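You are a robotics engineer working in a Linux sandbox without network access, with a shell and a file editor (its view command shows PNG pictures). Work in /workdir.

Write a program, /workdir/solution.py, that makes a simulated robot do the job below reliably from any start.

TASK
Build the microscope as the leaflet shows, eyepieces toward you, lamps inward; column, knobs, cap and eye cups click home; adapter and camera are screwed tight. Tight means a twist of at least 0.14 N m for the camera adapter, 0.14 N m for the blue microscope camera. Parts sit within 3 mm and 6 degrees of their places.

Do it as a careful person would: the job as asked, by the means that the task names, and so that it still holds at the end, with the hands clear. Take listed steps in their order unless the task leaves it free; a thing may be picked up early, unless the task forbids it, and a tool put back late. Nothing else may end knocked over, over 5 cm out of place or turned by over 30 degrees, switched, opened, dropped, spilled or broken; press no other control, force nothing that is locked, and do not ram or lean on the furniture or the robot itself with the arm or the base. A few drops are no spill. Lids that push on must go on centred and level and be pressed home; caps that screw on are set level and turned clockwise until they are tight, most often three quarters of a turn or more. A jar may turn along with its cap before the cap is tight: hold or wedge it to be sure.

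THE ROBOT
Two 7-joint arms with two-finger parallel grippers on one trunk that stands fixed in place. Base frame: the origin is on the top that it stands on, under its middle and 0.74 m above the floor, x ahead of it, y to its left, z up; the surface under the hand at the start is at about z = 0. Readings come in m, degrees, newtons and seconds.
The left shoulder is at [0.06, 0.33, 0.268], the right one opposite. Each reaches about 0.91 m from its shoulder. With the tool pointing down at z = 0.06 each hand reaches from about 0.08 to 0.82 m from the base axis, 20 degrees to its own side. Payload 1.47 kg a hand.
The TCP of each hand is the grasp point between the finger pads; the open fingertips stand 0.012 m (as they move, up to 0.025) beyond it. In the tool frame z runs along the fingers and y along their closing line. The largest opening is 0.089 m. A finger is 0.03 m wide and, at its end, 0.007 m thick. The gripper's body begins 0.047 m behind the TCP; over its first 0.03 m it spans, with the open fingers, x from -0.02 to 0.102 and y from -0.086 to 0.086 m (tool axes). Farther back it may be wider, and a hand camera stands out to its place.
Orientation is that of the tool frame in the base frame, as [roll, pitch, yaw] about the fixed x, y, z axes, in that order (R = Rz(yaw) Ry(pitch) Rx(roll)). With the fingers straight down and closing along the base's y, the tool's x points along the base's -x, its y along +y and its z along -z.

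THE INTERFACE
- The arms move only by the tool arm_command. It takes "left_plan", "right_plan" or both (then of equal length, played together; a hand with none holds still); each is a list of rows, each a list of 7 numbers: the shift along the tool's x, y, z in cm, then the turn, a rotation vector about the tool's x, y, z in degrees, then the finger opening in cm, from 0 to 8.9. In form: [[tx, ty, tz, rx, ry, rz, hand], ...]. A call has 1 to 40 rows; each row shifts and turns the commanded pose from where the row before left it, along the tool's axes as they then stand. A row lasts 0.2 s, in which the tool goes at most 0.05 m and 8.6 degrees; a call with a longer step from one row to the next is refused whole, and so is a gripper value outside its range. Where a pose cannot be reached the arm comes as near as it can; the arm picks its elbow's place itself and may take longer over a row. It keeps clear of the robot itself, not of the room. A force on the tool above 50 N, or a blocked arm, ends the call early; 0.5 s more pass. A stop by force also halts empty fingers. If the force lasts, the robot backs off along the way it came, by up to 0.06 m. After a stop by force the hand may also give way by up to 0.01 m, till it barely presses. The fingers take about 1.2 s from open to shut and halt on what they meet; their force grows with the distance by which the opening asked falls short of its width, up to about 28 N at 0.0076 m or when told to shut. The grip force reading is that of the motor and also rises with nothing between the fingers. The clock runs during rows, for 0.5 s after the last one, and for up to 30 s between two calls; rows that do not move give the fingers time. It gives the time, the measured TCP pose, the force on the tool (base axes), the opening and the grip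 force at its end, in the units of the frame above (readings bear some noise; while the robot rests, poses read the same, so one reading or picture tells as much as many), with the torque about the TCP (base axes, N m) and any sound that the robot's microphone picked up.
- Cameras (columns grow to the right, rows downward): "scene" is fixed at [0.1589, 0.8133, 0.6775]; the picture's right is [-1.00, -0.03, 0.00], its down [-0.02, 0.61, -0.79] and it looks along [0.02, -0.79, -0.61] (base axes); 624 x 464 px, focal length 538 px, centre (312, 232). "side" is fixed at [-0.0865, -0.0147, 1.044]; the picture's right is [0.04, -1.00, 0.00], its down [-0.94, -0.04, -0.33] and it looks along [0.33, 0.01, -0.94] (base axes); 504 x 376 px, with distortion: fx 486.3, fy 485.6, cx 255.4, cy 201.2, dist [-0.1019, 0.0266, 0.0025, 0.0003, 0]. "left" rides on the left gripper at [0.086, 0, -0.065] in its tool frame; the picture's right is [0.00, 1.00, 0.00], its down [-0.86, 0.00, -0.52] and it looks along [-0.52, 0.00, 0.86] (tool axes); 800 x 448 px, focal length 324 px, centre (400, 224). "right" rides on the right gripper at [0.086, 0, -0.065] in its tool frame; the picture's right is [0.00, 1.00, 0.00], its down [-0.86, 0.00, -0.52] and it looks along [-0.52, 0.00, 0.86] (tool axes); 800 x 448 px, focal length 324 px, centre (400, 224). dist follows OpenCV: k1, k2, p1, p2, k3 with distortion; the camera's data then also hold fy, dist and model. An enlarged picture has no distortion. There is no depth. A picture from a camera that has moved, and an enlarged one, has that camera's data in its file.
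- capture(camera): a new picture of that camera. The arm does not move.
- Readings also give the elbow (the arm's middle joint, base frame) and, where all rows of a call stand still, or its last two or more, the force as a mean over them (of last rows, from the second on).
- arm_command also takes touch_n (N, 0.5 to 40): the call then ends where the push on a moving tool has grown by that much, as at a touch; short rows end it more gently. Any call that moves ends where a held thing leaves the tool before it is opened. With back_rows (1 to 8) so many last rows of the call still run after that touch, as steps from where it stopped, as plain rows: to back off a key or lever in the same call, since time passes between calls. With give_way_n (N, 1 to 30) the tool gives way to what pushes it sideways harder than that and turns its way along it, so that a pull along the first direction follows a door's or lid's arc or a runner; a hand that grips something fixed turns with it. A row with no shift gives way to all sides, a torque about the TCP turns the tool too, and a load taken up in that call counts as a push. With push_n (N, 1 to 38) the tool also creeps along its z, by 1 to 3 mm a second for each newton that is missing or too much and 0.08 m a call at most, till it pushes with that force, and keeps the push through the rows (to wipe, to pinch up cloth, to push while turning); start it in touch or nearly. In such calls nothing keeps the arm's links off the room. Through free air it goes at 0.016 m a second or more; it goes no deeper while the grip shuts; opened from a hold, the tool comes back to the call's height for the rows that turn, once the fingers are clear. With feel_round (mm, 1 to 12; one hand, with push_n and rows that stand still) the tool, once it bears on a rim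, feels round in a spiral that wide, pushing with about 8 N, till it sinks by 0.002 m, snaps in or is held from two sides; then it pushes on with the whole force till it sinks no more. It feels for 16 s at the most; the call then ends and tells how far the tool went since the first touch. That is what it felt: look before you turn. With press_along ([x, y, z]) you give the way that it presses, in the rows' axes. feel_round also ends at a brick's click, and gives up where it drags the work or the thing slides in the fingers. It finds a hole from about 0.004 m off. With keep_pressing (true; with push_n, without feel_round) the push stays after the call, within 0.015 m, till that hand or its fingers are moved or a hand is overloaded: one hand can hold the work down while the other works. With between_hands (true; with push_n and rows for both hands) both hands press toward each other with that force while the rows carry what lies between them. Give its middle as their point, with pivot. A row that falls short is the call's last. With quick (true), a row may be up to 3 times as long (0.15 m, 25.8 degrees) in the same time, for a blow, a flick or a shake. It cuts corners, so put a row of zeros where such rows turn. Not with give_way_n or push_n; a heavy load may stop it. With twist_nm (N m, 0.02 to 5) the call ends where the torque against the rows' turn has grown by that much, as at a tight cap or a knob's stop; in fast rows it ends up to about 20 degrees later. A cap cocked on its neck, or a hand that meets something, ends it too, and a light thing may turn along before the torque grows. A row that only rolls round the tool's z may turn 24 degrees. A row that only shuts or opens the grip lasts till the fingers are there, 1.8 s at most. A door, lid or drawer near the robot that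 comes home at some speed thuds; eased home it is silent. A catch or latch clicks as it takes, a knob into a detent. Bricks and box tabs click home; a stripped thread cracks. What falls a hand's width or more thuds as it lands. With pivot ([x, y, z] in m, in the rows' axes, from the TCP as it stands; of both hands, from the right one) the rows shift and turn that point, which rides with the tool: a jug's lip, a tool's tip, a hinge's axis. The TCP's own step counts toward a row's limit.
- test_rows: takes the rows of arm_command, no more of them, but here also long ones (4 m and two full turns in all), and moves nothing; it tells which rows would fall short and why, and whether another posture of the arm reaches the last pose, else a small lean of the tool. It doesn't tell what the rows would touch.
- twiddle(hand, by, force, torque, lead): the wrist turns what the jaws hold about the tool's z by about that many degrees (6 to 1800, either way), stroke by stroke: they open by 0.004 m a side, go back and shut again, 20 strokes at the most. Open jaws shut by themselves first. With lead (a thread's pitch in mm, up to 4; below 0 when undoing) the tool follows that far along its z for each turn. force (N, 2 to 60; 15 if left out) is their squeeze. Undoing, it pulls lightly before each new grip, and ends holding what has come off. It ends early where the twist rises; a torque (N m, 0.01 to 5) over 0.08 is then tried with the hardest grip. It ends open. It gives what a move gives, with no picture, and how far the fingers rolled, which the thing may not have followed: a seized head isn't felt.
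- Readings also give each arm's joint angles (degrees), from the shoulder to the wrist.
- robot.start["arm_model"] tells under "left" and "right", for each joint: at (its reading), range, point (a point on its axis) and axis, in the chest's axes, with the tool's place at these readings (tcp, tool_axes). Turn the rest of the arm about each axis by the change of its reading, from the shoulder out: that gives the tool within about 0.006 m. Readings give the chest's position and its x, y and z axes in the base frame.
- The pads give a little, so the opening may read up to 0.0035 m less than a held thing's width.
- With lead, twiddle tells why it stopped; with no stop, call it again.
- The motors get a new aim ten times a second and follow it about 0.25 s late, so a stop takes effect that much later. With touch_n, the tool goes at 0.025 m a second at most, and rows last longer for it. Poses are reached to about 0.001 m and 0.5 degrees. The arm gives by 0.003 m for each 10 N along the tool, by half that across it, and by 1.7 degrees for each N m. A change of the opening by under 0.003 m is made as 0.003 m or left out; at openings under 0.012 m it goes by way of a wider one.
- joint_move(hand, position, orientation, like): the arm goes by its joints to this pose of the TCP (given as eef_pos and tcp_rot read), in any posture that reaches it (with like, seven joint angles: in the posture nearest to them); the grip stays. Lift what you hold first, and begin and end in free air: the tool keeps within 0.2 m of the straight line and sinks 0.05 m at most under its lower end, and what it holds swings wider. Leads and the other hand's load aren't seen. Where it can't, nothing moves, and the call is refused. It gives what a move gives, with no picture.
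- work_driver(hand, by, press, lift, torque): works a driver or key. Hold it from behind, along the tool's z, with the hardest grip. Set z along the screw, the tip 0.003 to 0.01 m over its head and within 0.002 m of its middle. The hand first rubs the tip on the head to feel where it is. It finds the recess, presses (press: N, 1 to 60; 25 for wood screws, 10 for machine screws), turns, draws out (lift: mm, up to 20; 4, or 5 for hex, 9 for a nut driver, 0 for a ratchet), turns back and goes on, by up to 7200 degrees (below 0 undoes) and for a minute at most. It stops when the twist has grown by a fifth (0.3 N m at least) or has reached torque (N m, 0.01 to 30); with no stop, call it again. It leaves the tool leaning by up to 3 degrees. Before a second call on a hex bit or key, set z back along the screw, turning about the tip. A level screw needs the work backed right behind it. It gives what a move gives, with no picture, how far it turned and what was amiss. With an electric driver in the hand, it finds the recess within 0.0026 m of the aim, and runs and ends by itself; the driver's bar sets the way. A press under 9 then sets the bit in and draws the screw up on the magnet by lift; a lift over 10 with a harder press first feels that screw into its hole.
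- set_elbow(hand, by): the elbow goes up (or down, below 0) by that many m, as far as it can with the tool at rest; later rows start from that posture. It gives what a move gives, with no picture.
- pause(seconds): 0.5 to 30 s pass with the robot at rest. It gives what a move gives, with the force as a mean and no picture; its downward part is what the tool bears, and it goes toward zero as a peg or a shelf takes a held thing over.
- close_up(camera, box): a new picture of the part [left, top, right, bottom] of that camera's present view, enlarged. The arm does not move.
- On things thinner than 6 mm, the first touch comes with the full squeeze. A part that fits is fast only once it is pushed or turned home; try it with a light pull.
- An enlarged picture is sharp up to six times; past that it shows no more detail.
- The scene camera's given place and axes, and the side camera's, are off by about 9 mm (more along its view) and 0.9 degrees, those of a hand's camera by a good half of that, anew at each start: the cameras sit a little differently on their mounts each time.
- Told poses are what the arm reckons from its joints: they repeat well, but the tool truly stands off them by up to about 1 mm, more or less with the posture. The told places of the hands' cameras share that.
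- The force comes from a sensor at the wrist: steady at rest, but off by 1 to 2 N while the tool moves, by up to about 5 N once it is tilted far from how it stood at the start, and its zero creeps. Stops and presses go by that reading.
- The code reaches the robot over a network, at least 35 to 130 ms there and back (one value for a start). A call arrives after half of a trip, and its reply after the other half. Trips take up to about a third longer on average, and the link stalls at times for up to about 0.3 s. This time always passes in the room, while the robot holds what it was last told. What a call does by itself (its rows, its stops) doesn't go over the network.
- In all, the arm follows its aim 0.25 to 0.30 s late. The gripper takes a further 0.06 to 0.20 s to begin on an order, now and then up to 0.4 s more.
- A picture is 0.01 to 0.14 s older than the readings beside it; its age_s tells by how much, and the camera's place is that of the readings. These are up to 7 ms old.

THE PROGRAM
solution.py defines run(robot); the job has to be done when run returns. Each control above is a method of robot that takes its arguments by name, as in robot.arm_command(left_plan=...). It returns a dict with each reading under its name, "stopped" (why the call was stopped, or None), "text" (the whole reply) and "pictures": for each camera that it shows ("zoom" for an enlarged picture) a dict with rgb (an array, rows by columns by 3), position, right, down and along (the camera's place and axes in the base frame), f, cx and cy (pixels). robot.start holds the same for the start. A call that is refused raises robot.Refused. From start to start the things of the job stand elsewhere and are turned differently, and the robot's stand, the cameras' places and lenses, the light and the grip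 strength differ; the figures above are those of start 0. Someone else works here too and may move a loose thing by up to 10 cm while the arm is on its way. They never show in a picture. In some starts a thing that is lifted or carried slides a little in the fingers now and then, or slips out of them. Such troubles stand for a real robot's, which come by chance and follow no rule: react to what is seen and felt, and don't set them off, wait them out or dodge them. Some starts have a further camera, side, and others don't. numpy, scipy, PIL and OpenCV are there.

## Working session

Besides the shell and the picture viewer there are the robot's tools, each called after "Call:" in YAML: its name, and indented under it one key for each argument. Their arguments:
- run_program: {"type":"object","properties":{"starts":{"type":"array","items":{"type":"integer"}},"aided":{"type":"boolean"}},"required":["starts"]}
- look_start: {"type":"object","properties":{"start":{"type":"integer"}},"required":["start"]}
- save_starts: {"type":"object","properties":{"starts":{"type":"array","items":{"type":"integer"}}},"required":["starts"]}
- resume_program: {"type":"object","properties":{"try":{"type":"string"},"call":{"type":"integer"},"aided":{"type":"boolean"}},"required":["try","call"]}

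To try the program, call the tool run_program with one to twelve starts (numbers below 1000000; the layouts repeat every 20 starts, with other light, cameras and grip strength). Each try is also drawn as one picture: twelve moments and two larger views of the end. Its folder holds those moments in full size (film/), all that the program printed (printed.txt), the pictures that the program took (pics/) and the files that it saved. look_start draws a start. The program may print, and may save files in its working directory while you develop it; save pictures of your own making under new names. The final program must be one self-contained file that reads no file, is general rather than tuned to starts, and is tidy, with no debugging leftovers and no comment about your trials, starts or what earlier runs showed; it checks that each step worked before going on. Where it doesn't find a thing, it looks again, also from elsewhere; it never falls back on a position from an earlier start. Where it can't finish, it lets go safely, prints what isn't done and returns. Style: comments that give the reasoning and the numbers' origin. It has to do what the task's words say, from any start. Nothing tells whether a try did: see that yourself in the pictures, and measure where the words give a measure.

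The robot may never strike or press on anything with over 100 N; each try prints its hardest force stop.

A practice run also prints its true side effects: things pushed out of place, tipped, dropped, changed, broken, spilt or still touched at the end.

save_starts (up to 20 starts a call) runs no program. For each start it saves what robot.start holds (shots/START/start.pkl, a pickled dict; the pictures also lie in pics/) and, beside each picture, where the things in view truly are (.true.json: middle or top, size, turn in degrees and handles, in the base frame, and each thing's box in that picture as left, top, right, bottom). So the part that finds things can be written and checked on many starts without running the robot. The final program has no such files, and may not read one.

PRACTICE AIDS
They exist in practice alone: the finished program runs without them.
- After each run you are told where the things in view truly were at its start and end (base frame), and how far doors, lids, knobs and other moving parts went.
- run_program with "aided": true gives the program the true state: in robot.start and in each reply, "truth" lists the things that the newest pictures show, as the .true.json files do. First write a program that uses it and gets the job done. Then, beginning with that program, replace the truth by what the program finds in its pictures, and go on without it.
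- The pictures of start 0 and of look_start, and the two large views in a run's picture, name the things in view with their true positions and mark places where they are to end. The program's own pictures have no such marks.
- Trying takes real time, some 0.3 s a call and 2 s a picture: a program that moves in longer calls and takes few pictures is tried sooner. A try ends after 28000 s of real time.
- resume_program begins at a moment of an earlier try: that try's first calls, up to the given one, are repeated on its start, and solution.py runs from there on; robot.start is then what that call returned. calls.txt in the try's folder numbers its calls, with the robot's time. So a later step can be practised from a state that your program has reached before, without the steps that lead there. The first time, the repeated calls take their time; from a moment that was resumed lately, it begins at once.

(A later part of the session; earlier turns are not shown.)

```bash
cd /workdir; grep -nE "HEAD |PRINT|=====|SEE microscope head|FIT" runs/047_start208/log.txt | sed -n '/===== 13/,$p' | cut -c1-330; echo; grep -E "HEAD " runs/041_start*/log.txt runs/040_start*/log.txt runs/047_start{121,334}/log.txt | awk -F: '{print $1": "$2}' | sed 's/runs.//; s/.log.txt//' | awk '{k=$1; if(k!=p){printf "\n%s ",k; p=k}; printf "(%s %s) ",$4,$5}'; echo; cat dev/mock.py | head -120; cat dev/mk.sh
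```

```text
484:429 ===== 13 camera adapter real 1309
500:443 SEE microscope head [443] True met [0.92] moved [ 0.   0.2  0.3 -0.  -0.  -0.3] at [261.8  89.5 122.7  -0.   -0.8  -0.1]
503:446 SEE microscope head [443, 446] True met [0.87] moved [-0.1 -0.1  0.6 -0.   0.  -0.2] at [261.7  89.4 123.4  -0.1  -0.8  -0.3]
554:500 SEE microscope head [500] True met [0.16, 0.1, 0.08, 0.16, 0.11, 0.08, 0.37, 0.07, 0.65, 0.06, 0.65, 0.11, 0.42, 0.08, 0.12, 0.06, 0.09, 0.13, 0.09, 0.65] moved [ -0.5  -3.5   0.7   0.2   0.  -11.9] at [261.6  90.5 123.1   0.1  -0.8 -12.2]
556:500 FIT None [-0.1  0.5 -0.6  0.1 -0.3 11.9] head -12.1 1.2
557:500 ===== 14 camera real 1776
630:572 FIT None [-0.6 -2.1  3.2 -0.   0.1  3.2] head -12.1 1.2
632:574 SEE microscope head [574] True met [0.31, 0.26, 0.23, 0.46, 0.22, 0.17, 0.77, 0.1, 0.36, 0.15, 0.17, 0.16, 0.14, 0.12, 0.12, 0.18, 0.08, 0.14, 0.12, 0.78] moved [ 0.4 -0.2  0.5 -0.   0.  -6.2] at [262.   90.1 123.    0.1  -0.8 -18.4]
634:574 HEAD -18.4 0.7 True
637:576 PRINT The camera: the right hand can't reach there.
648:587 SEE microscope head [587] True met [0.81, 0.34, 0.37, 0.34, 0.23, 0.33, 0.35, 0.19, 0.19, 0.12, 0.12, 0.15, 0.09, 0.16, 0.11, 0.15, 0.11, 0.17, 0.1, 0.82] moved [-0.3  0.1  0.1 -0.   0.   0. ] at [261.8  90.3 123.1   0.1  -0.7 -18.4]
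650:587 HEAD -18.4 0.8 True
664:601 PRINT The camera: the right hand can't reach there.
674:611 SEE microscope head [611] True met [0.81, 0.35, 0.34, 0.29, 0.23, 0.32, 0.34, 0.18, 0.19, 0.14, 0.12, 0.13, 0.1, 0.16, 0.09, 0.13, 0.1, 0.15, 0.1, 0.81] moved [-0.  -0.   0.1 -0.   0.   0. ] at [261.7  90.3 123.2   0.1  -0.7 -18.4]
676:611 HEAD -18.4 0.8 True
689:624 PRINT The camera: the right hand can't reach there.
699:634 SEE microscope head [634] False met [0.28, 0.24, 0.23, 0.23, 0.18, 0.2, 0.21, 0.12, 0.19, 0.12, 0.1, 0.15, 0.09, 0.17, 0.12, 0.16, 0.1, 0.21, 0.13, 0.29] moved [ 0. -0.  0.  0. -0. -0.] at [261.7  90.3 123.2   0.1  -0.7 -18.4]
700:634 HEAD -18.4 0.8 False
713:648 SEE microscope head [639, 645, 648] True met [0.26, 0.18, 0.22, 0.42, 0.14, 0.11, 0.44, 0.1, 0.29, 0.09, 0.15, 0.1, 0.13, 0.14, 0.12, 0.12, 0.1, 0.1, 0.11, 0.54] moved [-5.1 -2.4 -4.2  0.  -0.1 -8.5] at [255.9  89.8 118.2   0.2  -0.9 -26.4]
725:659 SEE microscope head [659] True met [0.31, 0.47, 0.18, 0.41, 0.21, 0.19, 0.78, 0.17, 0.51, 0.18, 0.18, 0.21, 0.11, 0.22, 0.09, 0.18, 0.1, 0.2, 0.11, 0.78] moved [ 1.8  0.6  0.3 -0.   0.1 -5.4] at [261.4  89.6 122.7   0.2  -0.7 -31.9]
727:659 HEAD -31.8 -0.6 True
753:686 SEE microscope head [686] True met [0.75, 0.3, 0.26, 0.26, 0.28, 0.38, 0.29, 0.22, 0.15, 0.2, 0.1, 0.17, 0.12, 0.21, 0.11, 0.22, 0.1, 0.21, 0.12, 0.75] moved [-0.1  1.2  0.1 -0.   0.   2.6] at [262.   90.7 122.8   0.2  -0.7 -29.3]
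755:686 HEAD -29.2 0.3 True
771:702 SEE microscope head [702] True met [0.29, 0.19, 0.4, 0.23, 0.81, 0.82, 0.2, 0.35, 0.16, 0.2, 0.1, 0.18, 0.12, 0.16, 0.11, 0.15, 0.12, 0.21, 0.14, 0.82] moved [-0.3 -0.7  0.  -0.   0.   5. ] at [261.4  90.2 122.9   0.1  -0.7 -24.3]
773:702 HEAD -24.2 0.0 True
787:716 SEE microscope head [716] True met [0.4, 0.23, 0.36, 0.19, 0.79, 0.79, 0.2, 0.35, 0.16, 0.21, 0.11, 0.17, 0.11, 0.16, 0.12, 0.16, 0.1, 0.15, 0.13, 0.79] moved [-0.4 -0.4 -0.1 -0.   0.   3.4] at [260.8  90.  122.8   0.1  -0.6 -20.9]
789:716 HEAD -20.8 -0.3 True
803:730 SEE microscope head [730] True met [0.83, 0.28, 0.38, 0.29, 0.29, 0.39, 0.32, 0.24, 0.17, 0.18, 0.14, 0.15, 0.11, 0.19, 0.13, 0.16, 0.12, 0.18, 0.12, 0.83] moved [0.5 0.3 0.2 0.  0.  1.6] at [261.4  90.1 123.    0.1  -0.6 -19.3]
805:730 HEAD -19.3 -0.2 True
819:744 SEE microscope head [744] True met [0.84, 0.25, 0.39, 0.23, 0.83, 0.84, 0.24, 0.32, 0.16, 0.19, 0.12, 0.19, 0.12, 0.17, 0.13, 0.17, 0.1, 0.14, 0.14, 0.84] moved [-0.1 -0.2 -0.1 -0.   0.   3. ] at [261.2  89.9 122.9   0.1  -0.6 -16.3]
821:744 HEAD -16.1 -0.3 True
822:744 ===== 15 left eyepiece real 3052
858:779 SEE microscope head [779] True met [0.87] moved [-0.  -0.3  0.9  0.   0.  -0.3] at [261.2  89.5 123.3   0.1  -0.8 -16.6]
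861:782 SEE microscope head [779, 782] True met [0.86] moved [-0.1 -0.   0.2  0.   0.  -0. ] at [261.1  89.4 123.5   0.1  -0.8 -16.6]
870:792 SEE microscope head [792] True met [0.82, 0.82, 0.3, 0.61, 0.83, 0.43, 0.71, 0.23, 0.22, 0.25, 0.13, 0.28, 0.14, 0.24, 0.14, 0.29, 0.15, 0.26, 0.13, 0.84] moved [ 1.3 -0.7  0.7 -0.  -0.  -0.1] at [262.2  88.6 123.1   0.1  -0.8 -16.7]
872:792 FIT None [-0.4 -0.1  0.9 -0.2 -0.1  0.1] head -16.6 -1.6
873:792 ===== 16 right eyepiece real 3229
911:829 SEE microscope head [829] True met [0.84, 0.58, 0.42, 0.35, 0.29, 0.3, 0.35, 0.16, 0.18, 0.12, 0.18, 0.2, 0.18, 0.19, 0.15, 0.16, 0.15, 0.18, 0.13, 0.84] moved [ 0.5  0.1  0.6 -0.   0.   0.3] at [262.6  89.  123.    0.1  -0.8 -16.4]
914:832 SEE microscope head [829, 832] True met [0.83, 0.53, 0.54, 0.36, 0.27, 0.32, 0.53, 0.17, 0.15, 0.11, 0.13, 0.12, 0.14, 0.14, 0.12, 0.13, 0.13, 0.16, 0.12, 0.83] moved [-0.   0.1  0.3 -0.   0.   0.1] at [262.5  89.1 123.2   0.1  -0.8 -16.4]
923:842 SEE microscope head [842] True met [0.78, 0.71, 0.56, 0.4, 0.27, 0.7, 0.62, 0.13, 0.26, 0.11, 0.15, 0.12, 0.12, 0.11, 0.09, 0.12, 0.11, 0.18, 0.13, 0.79] moved [-0.1 -0.1  0.7  0.   0.   0.1] at [262.5  89.1 123.1   0.1  -0.8 -16.3]
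925:842 FIT None [-0.4  0.   0.9 -0.2 -0.3 -0.1] head -16.1 -1.1
926:842 ===== 17 left eye cup real 3428
983:901 FIT None [-0.5  0.3  2.1 -0.1  0.  -0. ] head -16.1 -1.1
995:911 ===== 18 right eye cup real 3756
1045:959 FIT None [-1.3  0.7  2.4  0.   0.   0. ] head -16.1 -1.1
1076:988 SEE microscope head [988] True met [0.62, 0.34, 0.24, 0.69, 0.17, 0.23, 0.68, 0.2, 0.32, 0.2, 0.2, 0.18, 0.12, 0.15, 0.12, 0.14, 0.09, 0.15, 0.14, 0.69] moved [-0.2  1.3  0.2  0.   0.1 -3.5] at [262.6  90.4 122.6   0.2  -0.7 -19.8]
1078:988 HEAD -19.8 0.2 True
1115:1026 SEE microscope head [1026] True met [0.78, 0.3, 0.45, 0.2, 0.76, 0.79, 0.29, 0.17, 0.19, 0.19, 0.15, 0.19, 0.13, 0.17, 0.1, 0.16, 0.1, 0.18, 0.14, 0.78] moved [-0.3 -0.8 -0.1  0.   0.   1. ] at [262.   89.8 122.6   0.2  -0.7 -18.8]
1117:1026 HEAD -18.8 -0.5 True
1153:1063 SEE microscope head [1063] True met [0.79, 0.38, 0.43, 0.28, 0.29, 0.78, 0.43, 0.22, 0.22, 0.21, 0.16, 0.21, 0.12, 0.18, 0.09, 0.17, 0.07, 0.14, 0.11, 0.79] moved [ 0.  -0.2  0.1 -0.   0.   0.4] at [262.   89.6 122.7   0.2  -0.7 -18.4]
1155:1063 HEAD -18.3 -0.7 True
1191:1100 SEE microscope head [1100] True met [0.74, 0.35, 0.32, 0.28, 0.31, 0.74, 0.73, 0.23, 0.2, 0.26, 0.15, 0.2, 0.11, 0.16, 0.1, 0.14, 0.09, 0.15, 0.14, 0.74] moved [ 0.6 -0.1 -0.  -0.   0.  -0.1] at [262.5  89.3 122.7   0.1  -0.6 -18.5]
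1193:1100 HEAD -18.3 -0.8 True
1229:1137 SEE microscope head [1137] True met [0.77, 0.33, 0.5, 0.26, 0.3, 0.78, 0.4, 0.23, 0.2, 0.22, 0.15, 0.23, 0.12, 0.17, 0.11, 0.14, 0.08, 0.19, 0.11, 0.78] moved [-0.2  0.1 -0.1 -0.   0.   0.9] at [262.3  89.4 122.6   0.1  -0.6 -17.6]
1231:1137 HEAD -17.4 -0.8 True
1267:1174 SEE microscope head [1174] True met [0.74, 0.33, 0.34, 0.34, 0.27, 0.74, 0.37, 0.2, 0.19, 0.2, 0.14, 0.18, 0.1, 0.13, 0.1, 0.16, 0.1, 0.15, 0.12, 0.75] moved [ 0.2  0.   0.1 -0.   0.   0.4] at [262.5  89.4 122.7   0.1  -0.6 -17.1]
1269:1174 HEAD -16.9 -0.8 True
1272:1176 PRINT done ['snap', 'snap', 'snap', 'snap', 'pop', 'snap', 'snap', 'snap', 'pop', 'snap'] ['the head may not stand straight', 'the head may not stand straight']


041_start13: (0.1 0.2) (-6.9 1.0) (-1.3 1.3) (-1.8 0.6) 
041_start15: (-0.2 -0.3) (-15.5 0.3) (-12.2 0.5) (-8.4 0.4) (-5.6 0.4) (-3.0 0.3) (0.1 0.5) (0.1 0.7) 
041_start2: (0.4 0.4) (-6.9 0.8) (-4.0 1.3) (-0.3 1.4) (-0.5 0.3) 
041_start27: (0.8 -1.7) (-9.6 -0.8) (-7.3 -0.7) (-4.9 -0.7) (-0.6 -0.8) (-1.6 -1.6) (-1.5 -1.4) 
040_start1: (0.4 -0.0) (-9.6 0.1) (-1.1 -0.2) (0.1 -0.2) 
040_start10: (0.3 0.6) (-4.4 0.4) (1.3 -0.4) (0.4 -0.7) 
040_start27: (0.0 0.4) (-9.1 0.3) (1.1 -0.1) 
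047_start121: (-0.4 -0.1) (-12.5 0.2) (-12.4 0.1) (-12.4 0.2) (-12.4 0.2) (-12.8 0.3) (-12.6 0.2) (-12.5 0.2) (-12.4 0.1) (-12.9 0.1) (-12.6 0.1) (-12.6 0.1) (-12.5 0.3) (-12.4 0.2) (-12.5 0.1) (-12.8 0.2) 
047_start334: (0.2 0.8) (-4.9 0.6) (-4.9 0.6) (-4.9 0.6) (-4.9 0.6) (-4.9 0.6) (-4.9 0.7) (-4.9 0.6) (-4.9 0.6) (-4.9 0.6) (-4.9 0.6) (-4.9 0.6) (-4.9 0.7) (-5.0 0.6) (-5.0 0.6) (-5.0 0.6) 
"""kinematic mock: runs the job's motion logic with perfect vision"""
import sys,os,pickle
os.makedirs('/tmp/mock'+sys.argv[1],exist_ok=True); os.chdir('/tmp/mock'+sys.argv[1])
exec(open('/workdir/solution.py').read())
st=int(sys.argv[1]); start=pickle.load(open(f'/workdir/shots/{st}/start.pkl','rb'))
import json
class R:
    class Refused(Exception): pass
    def __init__(s):
        s.start=start; s.r={k:v for k,v in start.items() if k!='pictures'}; s.T={}
    def H(s,n): return [h for h in D.job.hands if h.name==n][0]
    def set(s,n,T,q):
        s.r[n+'_eef_pos']=(T[:3,3]/1000).tolist(); s.r[n+'_tcp_rot']=Rotation.from_matrix(T[:3,:3]).as_euler('xyz',degrees=True).tolist(); s.r[n+'_joint angles']=q.tolist()
    def out(s,dt,**k): s.r['clock']+=dt; return {**s.r,'stopped':None,'text':'','heard':None,**k}
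    def joint_move(s,hand,position,orientation,like):
        T=shift(*(1000*np.array(position))); T[:3,:3]=Rotation.from_euler('xyz',orientation,degrees=True).as_matrix(); s.set(hand,T,np.array(like)); return s.out(3.5)
    def arm_command(s,**a):
        k={}; n=0
        for h in D.job.hands:
            rows=a.get(h.name+'_plan')
            if not rows: continue
            T=h.pose; q=h.joints; n=len(rows); seat=[x for x in STEPS if x.name==D.step]
            for r in rows:
                assert norm(r[:3])<=5 and (norm(r[3:6])<=8.6 or (norm(r[:5])==0 and abs(r[5])<=24)),r
                T2=T@twist(np.r_[np.array(r[:3])*10,r[3:6]])
                if h.part and seat and a.get('touch_n'):
                    Hm=D.job.home(seat[0]); p=(inv(Hm)@T2@h.hold)[:3,3]
                    if norm(p)<10 and p@seat[0].kind.way<seat[0].kind.drops-.3: k['stopped']='touch'; k['heard']='snap' if seat[0].finish==CLICKS and D.job.unclicked()==0 else None; break
                T=T2; q2=h.chain.solve(T,q)
                if q2 is None: log('MOCK unreachable',q); 
                else: q=q2
            if a.get('twist_nm'): s.tw=getattr(s,'tw',0)+1; k['stopped']='twist' if s.tw%2==0 else None
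            s.set(h.name,T,q); w=rows[-1][6]*10
            if w in(0,33) and getattr(s,'gw',0): w=s.gw
            s.r[h.name+'_gripper_width']=w/1000
        return s.out(1+.2*n,**k)
rob=R()
class FS:
    n=0
    def __init__(s,h): s.tool=h.pose
Hand.look=lambda h,points=None: FS(h)
Bench.measure=lambda *a,**k: True
Job.check_hold=lambda *a: 1
Bench.best_fit=lambda s,t,p,*a:(p,1)
_as=Job.astray; SEQ=[(-7,1),(5,0),(0,0)]*9
def fs(self): self.AS=SEQ.pop(0)
Job.find_stand=fs; Job.astray=lambda self:getattr(self,'AS',(0,0))
refine=lambda m,p,*a,**k:(p,1)
_st=Job.steady
def sty(self,h):
    g=getattr(rob,'gw',0); rob.gw=20; _st(self,h); rob.gw=g
Job.steady=sty
Job.screw=lambda *a: 0
_c2=Job.choose
def ch(self,*a):
    r=_c2(self,*a); rob.gw=r[2].width; return r
Job.choose=ch
_pk=Job.press_knobs
def pk(self): rob.gw=0; self.link.sounds+=['snap']*2; _pk(self)
Job.press_knobs=pk
Hand.bear=lambda *a:0
def survey(J):
    J.sweep(SWEEP); J.base.pose=shift(260,90,24); J.fixtures.append((LEAFLET,shift(460)))
    global fine_mount
    fine_mount=lambda *a:(MOUNT,1,1)
    for h in J.hands[::-1]: J.calibrate(h,[])
    J.fixtures=[b for b in J.fixtures if b is not UNSEEN]
    P={0:[(403.7,314,0),(391,-178,0),(381,-56,0),(199,269,0),(370,402,0),(338,-263,0),(272,239,0),(348,223,7),(315,-82,0),(209,-272,0),(266,-288,0)],
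       1:[(403.7,314,0),(391,-178,0),(381,-49,0),(211,249,0),(370,402,0),(362,-266,71),(283,239,15),(364,222,-2),(313,-47,0),(217,-287,0),(297,-283,0)],
       2:[(403.7,314,0),(391,-178,0),(387,-62,0),(221,289,0),(370,402,0),(334,-291,-2),(268,243,-3),(351,241,14),(316,-74,0),(198,-292,0),(269,-292,0)],
       3:[(403.7,314,0),(391,-178,0),(391,-73,0),(204,264,0),(370,402,0),(337,-274,17),(309,235,167),(376,232,169),(314,-83,0),(199,-293,0),(261,-280,0)],
       8:[(403.7,314,0),(391,-178,0),(388,-77,0),(211,249,0),(370,402,0),(389,-281,-3),(297,225,5),(374,245,22),(320,-74,0),(201,-278,0),(291,-287,0)]}[st]
    P=P[:9]+[(272,-148,90),(272,-214,90),(198,-148,0),(198,-214,0)]+P[9:]+[(190,-78,90),(256,-61,-90),(215,335,0),(215,390,0)]
    for t,p in zip(J.things[1:],P): t.pose=shift(p[0],p[1],t.kind.stand)@turn(z=p[2])
    for t in J.things: t.laid=t.pose
    if st==2: J.things[4].laid=shift(199,250,4)
    J.fixtures+=[(t.kind.holder,t.pose) for t in J.things if t.kind.holder]
Job.survey=survey
run(rob); print(rob.r['clock'],D.n)
for s in "$@"; do (python3 /workdir/dev/mock.py $s > /tmp/mk$s.txt 2>&1; grep -v "^[0-9]* *[lr] [0-9s]" /tmp/mock$s/log.txt | grep -v " out \| in  off\|CREEP\|FIT None" | cut -c1-200 | awk '/=====/{printf "| %s %s: ",$4,$5; next}/CHOSE/{printf "%s L%s y%s>%s %s ",$3,$5,$9,$11,$12;next}{print}' >> /tmp/mk$s.txt) & done; wait; for s in "$@"; do cat /tmp/mk$s.txt; echo; done
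```

```bash
cd /workdir; grep -n "def nudge_head" -A36 src_040/p8_job.py; awk '$1>=686 && $1<=702' runs/047_start208/log.txt | grep -v SEE | cut -c1-220; echo; awk '$1>=1026 && $1<=1063' runs/047_start208/log.txt | grep -v SEE | cut -c1-220; echo;  awk '$1>=611 && $1<=634' runs/047_start208/log.txt | grep -v SEE | cut -c1-200
```

```text
692:    def nudge_head(self, hand, spot, beyond):
693-        """Pushes with shut fingers on a spot on the head's side, till that is so far beyond where it belongs."""
694-        head, side, (turned, aside) = self.built["head"], hand.chain.side, self.astray()
695-        straight = head.pose @ shift(0, -aside) @ turn(z=-turned)
696-        tool = straight @ shift(*spot) @ facing_down(75 * side) @ turn(y=-78) @ shift(PAD, 0, -fingertip(0))
697-        tool = tool @ shift(z=clearance(apply(tool, fingers(0).skin(2)), [(HEAD.model, straight)]))
698-        sticks_out = max(0, side * apply(inv(straight) @ head.pose, spot)[1] - abs(spot[1]))
699-        self.busy = hand
700-        self.steady(self.other(hand))
701-        hand.grip(0)
702-        self.travel(hand, tool @ shift(z=-50 - sticks_out), tool)
703-        hand.way_out = [hand.pose]
704-        hand.reach(tool @ shift(z=-8 - sticks_out), stride=5, touch_n=3)
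705-        hand.move(tool @ shift(z=beyond), stride=1, touch_n=8)
706-        hand.withdraw()
707-
708-    def straighten_head(self, seat):
709-        """Screwing, and pushing into the tubes, may have turned the head or swung it aside.
710-        A push that falls short is made deeper the next time: the stand gives, too."""
711-        pushed = []
712-        for _ in range(6):
713-            if seat is STEPS[-1]:   # in the end it has to stand so with the hands off
714-                self.other(self.busy).withdraw()
715-            self.secure(seat)
716-            self.find_stand()
717-            turned, aside = self.astray()
718-            if abs(turned) > 3:
719-                hand, spots = self.hands[int(turned > 0)], CHEEKS
720-            elif abs(aside) > 2.2:
721-                hand, spots = self.hands[int(aside < 0)], FLANKS
722-            else:
723-                return
724-            pushed.append((hand, spots is CHEEKS))
725-            self.nudge_head(hand, spots[hand.name], pushed.count(pushed[-1]) * (1.5 if spots is CHEEKS else 0.7))
726-        self.doubts.append("the head may not stand straight")
727-
728-    def find_stand(self):
686 HEAD -29.2 0.3 True
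687    r 3  t1304 p [375.8  72.6 172.5] y-89 F [-10.3  -2.7  14.8] M [-0.14, 0.3, -0.08] w20.2    
688    r 3  t1305 p [375.8  72.6 172.5] y-89 F [-9.8 -0.9 14.2] M [-0.15, 0.3, -0.14] w20.2    
689    r 3 {'keep_pressing': True, 'push_n': 17.774336208007522} t1306 p [375.8  72.6 172.5] y-89 F [-11.2  -1.1  14.8] M [-0.15, 0.29, -0.15] w20.2 q [ 17   8  16 141 110  60  29]  
690    l 1  t1307 p [250.5  90.1 364. ] y-180 F [-0.5  0.7 -0.5] M [-0.09, -0.09, -0.01] w28.8   S[ 11   1 -13] 
691    l swing  t1310 p [284.4 133.2 364.3] y-67 F [-0.7  0.6 -0.6] M [-0.08, -0.02, 0.05] w28.8 q [ 20 -13  -1 112  26 112 -44] S[ 11   1 -13] 
692    l swing  t1312 p [317.7 176.8 203.1] y57 F [-0.5  0.8 -0.7] M [-0.11, 0.07, 0.06] w28.8 q [-10   5  -1 139  50 101  26] S[ 11   1 -13] 
693    l 4  t1314 p [317.5 176.4 163.9] y57 F [-0.3  0.7 -0.8] M [-0.12, 0.08, 0.04] w28.8   S[ 11   0 -13] 
694    l 11 {'touch_n': 3} t1316 p [298.1 141.3 154.9] y59 F [ 0.   0.6 -0.8] M [-0.11, 0.09, 0.01] w28.8   S[ 11   0 -13] 
695    l 15 {'touch_n': 2} t1319 p [294.8 134.7 153.4] y57 F [-0.5  0.5 -1. ] M [-0.13, 0.08, 0.06] w28.8   S[ 11   1 -13] ['TOUCH']
696    l 12 {'touch_n': 9} t1322 p [268.6 144.4 153.1] y87 F [ 1.6  1.9 -1.3] M [-0.13, 0.02, 0.04] w29.5   S[ 11   0 -13] 
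697    l 3  t1323 p [267.4 157.3 156. ] y87 F [ 0.8  0.7 -2.6] M [-0.05, -0.03, 0.08] w28.8   S[ 11   0 -13] 
698    l 7  t1325 p [317.1 176.5 163.8] y58 F [-0.8  0.4 -0.8] M [-0.11, 0.06, 0.09] w28.8   S[ 11   0 -13] 
699    l swing  t1328 p [284.  133.6 403.9] y-70 F [-0.5  0.6 -0.6] M [-0.07, 0.01, 0.04] w28.8 q [ 16 -11   2 104  28 119 -45] S[ 11   0 -13] 
700    l swing  t1330 p [250.3  90.3 403.5] y180 F [-0.6  0.6 -0.3] M [-0.08, -0.1, 0.0] w28.8 q [  50  -31    1  116    0   95 -129] S[ 10   0 -13] 
701    l 4  t1332 p [251.3  89.7 363.2] y-180 F [-0.2  0.7 -0.4] M [-0.1, -0.05, 0.0] w28.8   S[ 11   0 -13] 
702 HEAD -24.2 0.0 True

1026 HEAD -18.8 -0.5 True
1027    r 1  t1918 p [376.6  20.4 187.2] y-89 F [-0.4  0.1  1.7] M [-0.24, 0.01, -0.06] w40.3    
1028    r swing  t1919 p [376.4  19.3 187. ] y-89 F [-0.4 -0.1  1.4] M [-0.19, 0.02, -0.05] w40.3 q [ 14   1  11 147 103  64  32]  ['LIKE [ 25.   0.   0. 147. 103.  64.  33.]']
1030    r 14 {'touch_n': 4} t1922 p [376.7  72.9 172.9] y-89 F [-0.6 -0.2  1.5] M [-0.19, 0.0, -0.09] w40.3    
1031    r 1  t1924 p [376.7  72.9 172.9] y-90 F [-0.6 -0.2  1.7] M [-0.22, 0.01, -0.1] w20.2    
1032    r 3  t1925 p [376.8  72.9 172.8] y-90 F [-3.2 -1.6  4.4] M [-0.22, 0.05, -0.15] w20.2    
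1033    r 3  t1926 p [376.8  72.9 172.8] y-90 F [-5.7 -2.8  7.5] M [-0.29, 0.1, -0.2] w20.2    
1034    r 3  t1927 p [376.9  72.9 172.8] y-90 F [-8.  -3.7 10.1] M [-0.28, 0.15, -0.2] w20.2    
1035    r 3  t1928 p [376.9  72.9 172.8] y-90 F [-7.9 -2.5 11.4] M [-0.28, 0.19, -0.19] w20.2    
1036    r 3  t1930 p [377.   72.9 172.8] y-90 F [-10.1  -3.5  13.9] M [-0.26, 0.24, -0.18] w20.2    
1037    r 3  t1931 p [377.1  72.9 172.8] y-90 F [-10.3  -3.7  13.9] M [-0.24, 0.24, -0.21] w20.2    
1038    r 3  t1932 p [377.   72.9 172.8] y-90 F [-9.1 -1.5 13.2] M [-0.24, 0.24, -0.17] w20.2    
1039    r 3  t1933 p [377.   72.9 172.8] y-90 F [-9.3 -1.4 13.1] M [-0.24, 0.24, -0.2] w20.2    
1040    r 3 {'keep_pressing': True, 'push_n': 17.95666506044135} t1934 p [377.1  72.9 172.7] y-90 F [-11.   -2.1  13.7] M [-0.21, 0.23, -0.19] w20.2 q [ 18   8  15 141 110  59  30]  
1041    l 1  t1935 p [252.6  89.7 363.3] y180 F [-0.3  0.4 -0.2] M [-0.06, -0.04, 0.0] w28.8   S[ 10   2 -12] 
1042    l swing  t1939 p [276.7 137.  363.3] y-63 F [-0.6  0.2 -0.8] M [-0.05, 0.03, 0.02] w28.8 q [ 17 -17   0 116  28 111 -42] S[ 10   2 -12] 
1043    l swing  t1941 p [301.  183.9 202.3] y68 F [-0.2  0.3 -0.8] M [-0.11, 0.06, 0.0] w28.8 q [-13  -3  -3 149  54  97  27] S[ 10   2 -12] 
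1044    l 4  t1942 p [301.3 184.8 163.9] y68 F [-0.1  0.  -0.5] M [-0.06, 0.06, -0.02] w28.8   S[ 10   2 -12] 
1045    l 11 {'touch_n': 3} t1945 p [288.5 146.4 154. ] y68 F [-0.2  0.2 -0.7] M [-0.11, 0.07, 0.01] w28.8   S[ 10   2 -12] 
1046    l 15 {'touch_n': 2} t1947 p [286.7 139.8 152.3] y68 F [-0.1  1.1 -0.7] M [-0.12, 0.07, -0.01] w28.8   S[ 10   2 -12] ['TOUCH']
1047    l 12 {'touch_n': 9} t1950 p [269.2 144.6 151.9] y86 F [ 0.9  2.6 -1.4] M [-0.1, 0.04, -0.01] w29.5   S[ 10   2 -12] 
1048    l 3  t1952 p [267.8 157.3 155.4] y89 F [-0.1 -0.2 -0.8] M [-0.12, 0.03, -0.01] w28.8   S[ 10   2 -12] 
1049    l 6  t1954 p [301.7 184.6 164.4] y67 F [-0.2 -0.1 -1. ] M [-0.14, 0.08, -0.01] w28.8   S[ 10   2 -12] 
1050    r 3  t1955 p [377.2  72.9 172.7] y-89 F [-8.2 -0.5 10.2] M [-0.09, 0.1, -0.1] w20.2    
1051    r 3  t1956 p [377.1  72.8 172.7] y-89 F [-5.   2.6  6.9] M [-0.06, 0.09, -0.06] w20.2    
1052    r 3  t1957 p [377.   72.8 172.7] y-90 F [-3.5  1.7  4.8] M [0.0, 0.05, -0.04] w20.2    
1053    r 3  t1958 p [377.   72.8 172.7] y-90 F [-3.5  1.7  4.9] M [-0.02, 0.06, -0.04] w20.2    
1054    r 3  t1960 p [376.9  72.8 172.7] y-90 F [-1.   3.   2.3] M [-0.01, 0.01, -0.03] w20.2    
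1055    r 3  t1961 p [376.9  72.8 172.7] y-90 F [-2.5  1.5  3.7] M [0.01, 0.0, -0.01] w20.2    
1056    r 3  t1962 p [376.9  72.8 172.8] y-90 F [-0.2  2.6  1.4] M [0.02, -0.04, 0.0] w20.2    
1057    r 3  t1963 p [376.9  72.8 172.8] y-90 F [-0.2  2.7  1.6] M [-0.02, -0.03, -0.01] w20.2    
1058    r 1  t1964 p [377.1  72.5 172.4] y-90 F [-0.6 -0.3  1.5] M [-0.2, 0.0, -0.09] w40.3    
1059    r 4  t1966 p [376.5  19.1 187.5] y-89 F [-0.7 -0.1  1.3] M [-0.17, 0.01, -0.09] w40.3    
1060    l swing  t1969 p [276.7 137.4 404. ] y-66 F [-0.2  0.2 -0.4] M [-0.03, 0.04, 0.0] w28.8 q [ 16 -15   0 108  30 118 -43]  
1061    l swing  t1971 p [252.4  89.7 403.6] y180 F [-0.3  0.2 -0.1] M [-0.04, -0.04, 0.0] w28.8 q [  50  -30    0  116    0   95 -129]  
1062    l 4  t1972 p [251.9  90.8 363.6] y-180 F [-0.3  0.2 -0.2] M [-0.04, -0.05, 0.0] w28.8    
1063 HEAD -18.3 -0.7 True

611 HEAD -18.4 0.8 True
612    l 1  t1156 p [374.8 160.3 186.8] y90 F [-0.3 -0.1 -0.9] M [-0.11, 0.01, 0.02] w40.3    
613    l swing  t1157 p [374.8 160.3 186.8] y90 F [-0.2 -0.1 -0.8] M [-0.1, 0.01, 0.01] w40.3 q [-10  -4  -1 152  73  83  31]  
615    l 13 {'touch_n': 4} t1160 p [375.2 107.2 172.6] y91 F [-0.1  0.2 -0.9] M [-0.13, 0.02, -0.02] w40.3    
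616    l 1  t1162 p [374.2 107.1 172.6] y90 F [-2.8  0.6 -0.2] M [-0.11, -0.01, -0.06] w20.2    
617    l 3  t1163 p [374.3 107.1 172.6] y90 F [-6.3  2.4  4.4] M [-0.06, 0.02, -0.03] w20.2    
618    l 3  t1164 p [374.4 107.2 172.6] y90 F [-6.9  0.8  7.2] M [-0.06, 0.05, -0.02] w20.2    
619    l 3  t1165 p [374.5 107.1 172.5] y90 F [-9.8  2.  11.3] M [-0.11, 0.07, -0.1] w20.2    
620    l 3  t1166 p [374.5 107.1 172.5] y90 F [-9.8  2.1 11.2] M [-0.12, 0.06, -0.1] w20.2    
621    l 3  t1168 p [374.6 107.2 172.5] y90 F [-10.5   0.3  14.2] M [-0.15, 0.12, -0.11] w20.2    
622    l 3  t1169 p [374.6 107.2 172.5] y90 F [-9.6  0.  11.4] M [-0.17, 0.08, -0.13] w20.2    
623    l 3 {'keep_pressing': True, 'push_n': 15.748282142758544} t1170 p [374.6 107.2 172.5] y90 F [-10.5   0.4  14.3] M [-0.15, 0.11, -0.14] w20.2 q [ -4  -2   5 153  83  77  30]  
624    r 1  t1171 p [252.5  88.6 363.9] y180 F [-0.1 -0.3  0.4] M [0.07, 0.01, -0.01] w29.2   S[  9   0 -12] 
624 PRINT The camera: the right hand can't reach there.
625    l 3  t1172 p [374.5 107.2 172.5] y90 F [-6.7  0.7  8.1] M [-0.04, 0.05, -0.15] w20.2    
626    l 3  t1173 p [374.4 107.2 172.5] y90 F [-3.5 -0.4  4.2] M [-0.07, 0.04, -0.21] w20.2    
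627    l 3  t1174 p [374.4 107.2 172.4] y90 F [-2.5 -0.9  1.1] M [-0.11, 0.01, -0.23] w20.2    
628    l 3  t1176 p [374.3 107.2 172.4] y90 F [ 0.1 -2.3 -0.1] M [-0.11, 0.02, -0.27] w20.2    
629    l 3  t1177 p [374.3 107.2 172.4] y90 F [ 0.  -2.4 -0.1] M [-0.12, 0.03, -0.25] w20.2    
630    l 3  t1179 p [374.3 107.1 172.5] y90 F [ 1.2  0.7 -1.2] M [-0.1, 0.0, -0.25] w20.2    
631    l 1  t1181 p [374.5 107.3 172.6] y91 F [-0.3  0.2 -0.9] M [-0.13, 0.01, 0.02] w40.3    ['heard: pop']
632    l 4  t1182 p [374.7 160.6 187.3] y90 F [-0.2  0.1 -0.8] M [-0.12, 0.01, 0.0] w40.3    
633    r swing  t1183 p [252.5  88.7 363.9] y180 F [ 0.  -0.1  0.4] M [0.04, 0.02, -0.01] w29.2 q [  63   -3    2   98    0   85 -114]  
634 HEAD -18.4 0.8 False
```

```bash
cd /workdir; n=$(grep "HEAD -9.6" runs/040_start1/log.txt | awk '{print $1}'); awk -v n=$n '$1>=n && $1<=n+16' runs/040_start1/log.txt | grep -v SEE| cut -c1-200; echo; n=$(grep "HEAD -12.2" runs/041_start15/log.txt | awk '{print $1}'); awk -v n=$n '$1>=n && $1<=n+16' runs/041_start15/log.txt | grep -v SEE| cut -c1-200
```

```text
607 HEAD -9.6 0.1 True
608    l 3  t1151 p [375.5 110.8 172. ] y90 F [-7.6 -1.1 10.9] M [-0.08, 0.13, -0.05] w20.0    
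609    l 3  t1152 p [375.4 110.8 172. ] y90 F [-4.4 -0.9  6.9] M [-0.13, 0.11, -0.12] w20.0    
610    l 3  t1153 p [375.4 110.8 172. ] y90 F [-3.2 -1.2  4. ] M [-0.12, 0.07, -0.14] w20.0    
611    l 3  t1154 p [375.2 110.8 172.1] y90 F [-0.1 -2.9  0.5] M [-0.13, 0.03, -0.1] w20.0    
612    l 3  t1156 p [375.2 110.8 172.1] y90 F [-0.4 -2.3  0.5] M [-0.15, 0.06, -0.12] w20.0    
613    l 3  t1157 p [375.2 110.8 172.1] y90 F [-0.5 -2.3  0.5] M [-0.14, 0.05, -0.12] w20.0    
614    l 3  t1158 p [375.3 110.8 172.1] y90 F [-3.  -0.9  1.7] M [-0.1, 0.05, -0.08] w20.0    
615    l 3  t1159 p [375.2 110.8 172.1] y90 F [-0.4  0.2  0.5] M [-0.1, 0.07, -0.11] w20.0    
616    l 1  t1160 p [375.1 110.7 172.2] y89 F [-0.1  0.2  0.5] M [0.07, 0.04, 0.02] w39.6    
617    l 4  t1162 p [373.7 161.6 187.3] y91 F [0.  0.1 0.5] M [0.08, 0.03, 0.01] w39.6    
618    r 1  t1163 p [251.3  92.4 364.6] y180 F [-0.4  1.   0.1] M [-0.13, -0.05, 0.01] w40.0    
619    r swing  t1167 p [313.4  56.8 364. ] y56 F [ 0.2  1.9 -0.2] M [-0.16, 0.05, 0.18] w40.0 q [ 43  -3  -8 108  44  87 -33]  ['LIKE [ 32.  -3.   2. 108.  45.  87. -33.]']
620    r swing  t1170 p [375.2  20.3 267.3] y-91 F [1.2 1.6 0.4] M [-0.1, 0.07, 0.17] w40.0 q [ 26 -12   0 147  97  61  47]  
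621    r 5  t1172 p [374.3  21.1 187.5] y-91 F [1.1 1.5 0. ] M [-0.04, 0.06, 0.15] w40.0    
623    r 13 {'touch_n': 4} t1175 p [375.1  72.7 173.2] y-91 F [1.  1.3 0.3] M [-0.08, 0.05, 0.13] w40.0    

655 HEAD -12.2 0.5 True
656    l 3 {'keep_pressing': True, 'push_n': 14.454649368008806} t1276 p [375.3 109.3 170.8] y90 F [-10.3   0.   10.6] M [-0.8, 0.02, -0.13] w20.0 q [ -8  -1   7 153  83  78  29]  
657    r 1  t1277 p [251.7  92.  364.3] y180 F [-0.8 -0.4  0.8] M [0.05, -0.12, 0.01] w29.2   S[  9   0 -14] 
658    r swing  t1292 p [ 429.6 -359.4  400.7] y-0 F [-0.5 -0.4  1.2] M [0.06, -0.08, 0.02] w29.2 q [ -4 -19  -1 108   0  91  -4] S[  9   0 -14] 
659    r 5  t1294 p [ 429.5 -358.9  480.8] y-0 F [-0.7 -0.4  1. ] M [0.05, -0.12, 0.0] w29.2   S[  9   0 -14] 
660    r swing  t1296 p [267.7 -16.5 165.1] y-88 F [-0.5 -0.4  1.6] M [-0.23, -0.01, -0.02] w29.2 q [ 24 -13   2 169 110  69  23] S[  9   0 -14] 
661    r 11 {'touch_n': 3} t1299 p [269.   24.5 157.1] y-87 F [-0.7 -0.4  1.4] M [-0.2, -0.01, -0.06] w29.2   S[  9   0 -14] 
662    r 20 {'touch_n': 7} t1303 p [269.7  33.  153.8] y-86 F [-0.9 -1.2  1.8] M [-0.19, -0.02, -0.13] w29.2   S[  9   0 -14] ['TOUCH']
663    r 4  t1304 p [266.8 -16.3 164.8] y-86 F [-0.7 -0.1  1.3] M [-0.19, -0.01, -0.07] w29.2   S[  9   0 -14] 
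664    r swing  t1311 p [ 429.6 -359.2  399.3] y0 F [-0.6 -0.5  1.1] M [0.08, -0.1, 0.02] w29.2 q [ -4 -19   0 108   0  91  -4] S[  9   0 -14] 
665    r 4  t1313 p [ 430.1 -359.2  440.2] y0 F [-0.8 -0.3  1. ] M [0.04, -0.12, 0.02] w29.2   S[  9   0 -13] 
666    r swing  t1316 p [251.8  92.5 364.5] y180 F [-0.4 -0.2  0.8] M [0.03, -0.07, 0.02] w29.2 q [  59   -2    6   97    0   85 -114] S[  9   0 -14] ['LIKE [  66.   -3.    0.   98.   -0.   85. -114.]
667 HEAD -8.4 0.4 True
668    l 3 {'keep_pressing': True, 'push_n': 14.454696270939747} t1320 p [375.4 109.2 170.7] y90 F [-9.9 -0.1 10.3] M [-0.79, 0.0, -0.13] w20.0 q [ -8  -1   7 153  83  78  29]  
669    r 1  t1321 p [252.1  92.4 364.6] y180 F [-0.6 -0.5  1. ] M [0.07, -0.08, 0.01] w29.2   S[  9   0 -14] 
670    r swing  t1334 p [ 429.4 -359.7  400.4] y-0 F [-0.4 -0.1  1.2] M [0.02, -0.06, 0.01] w29.2 q [ -4 -19  -1 108   0  91  -4] S[  9   0 -13] 
671    r 5  t1336 p [ 429.7 -359.   480.1] y0 F [-0.9  0.   0.9] M [0.01, -0.13, 0.02] w29.2   S[  9   0 -13] 
```

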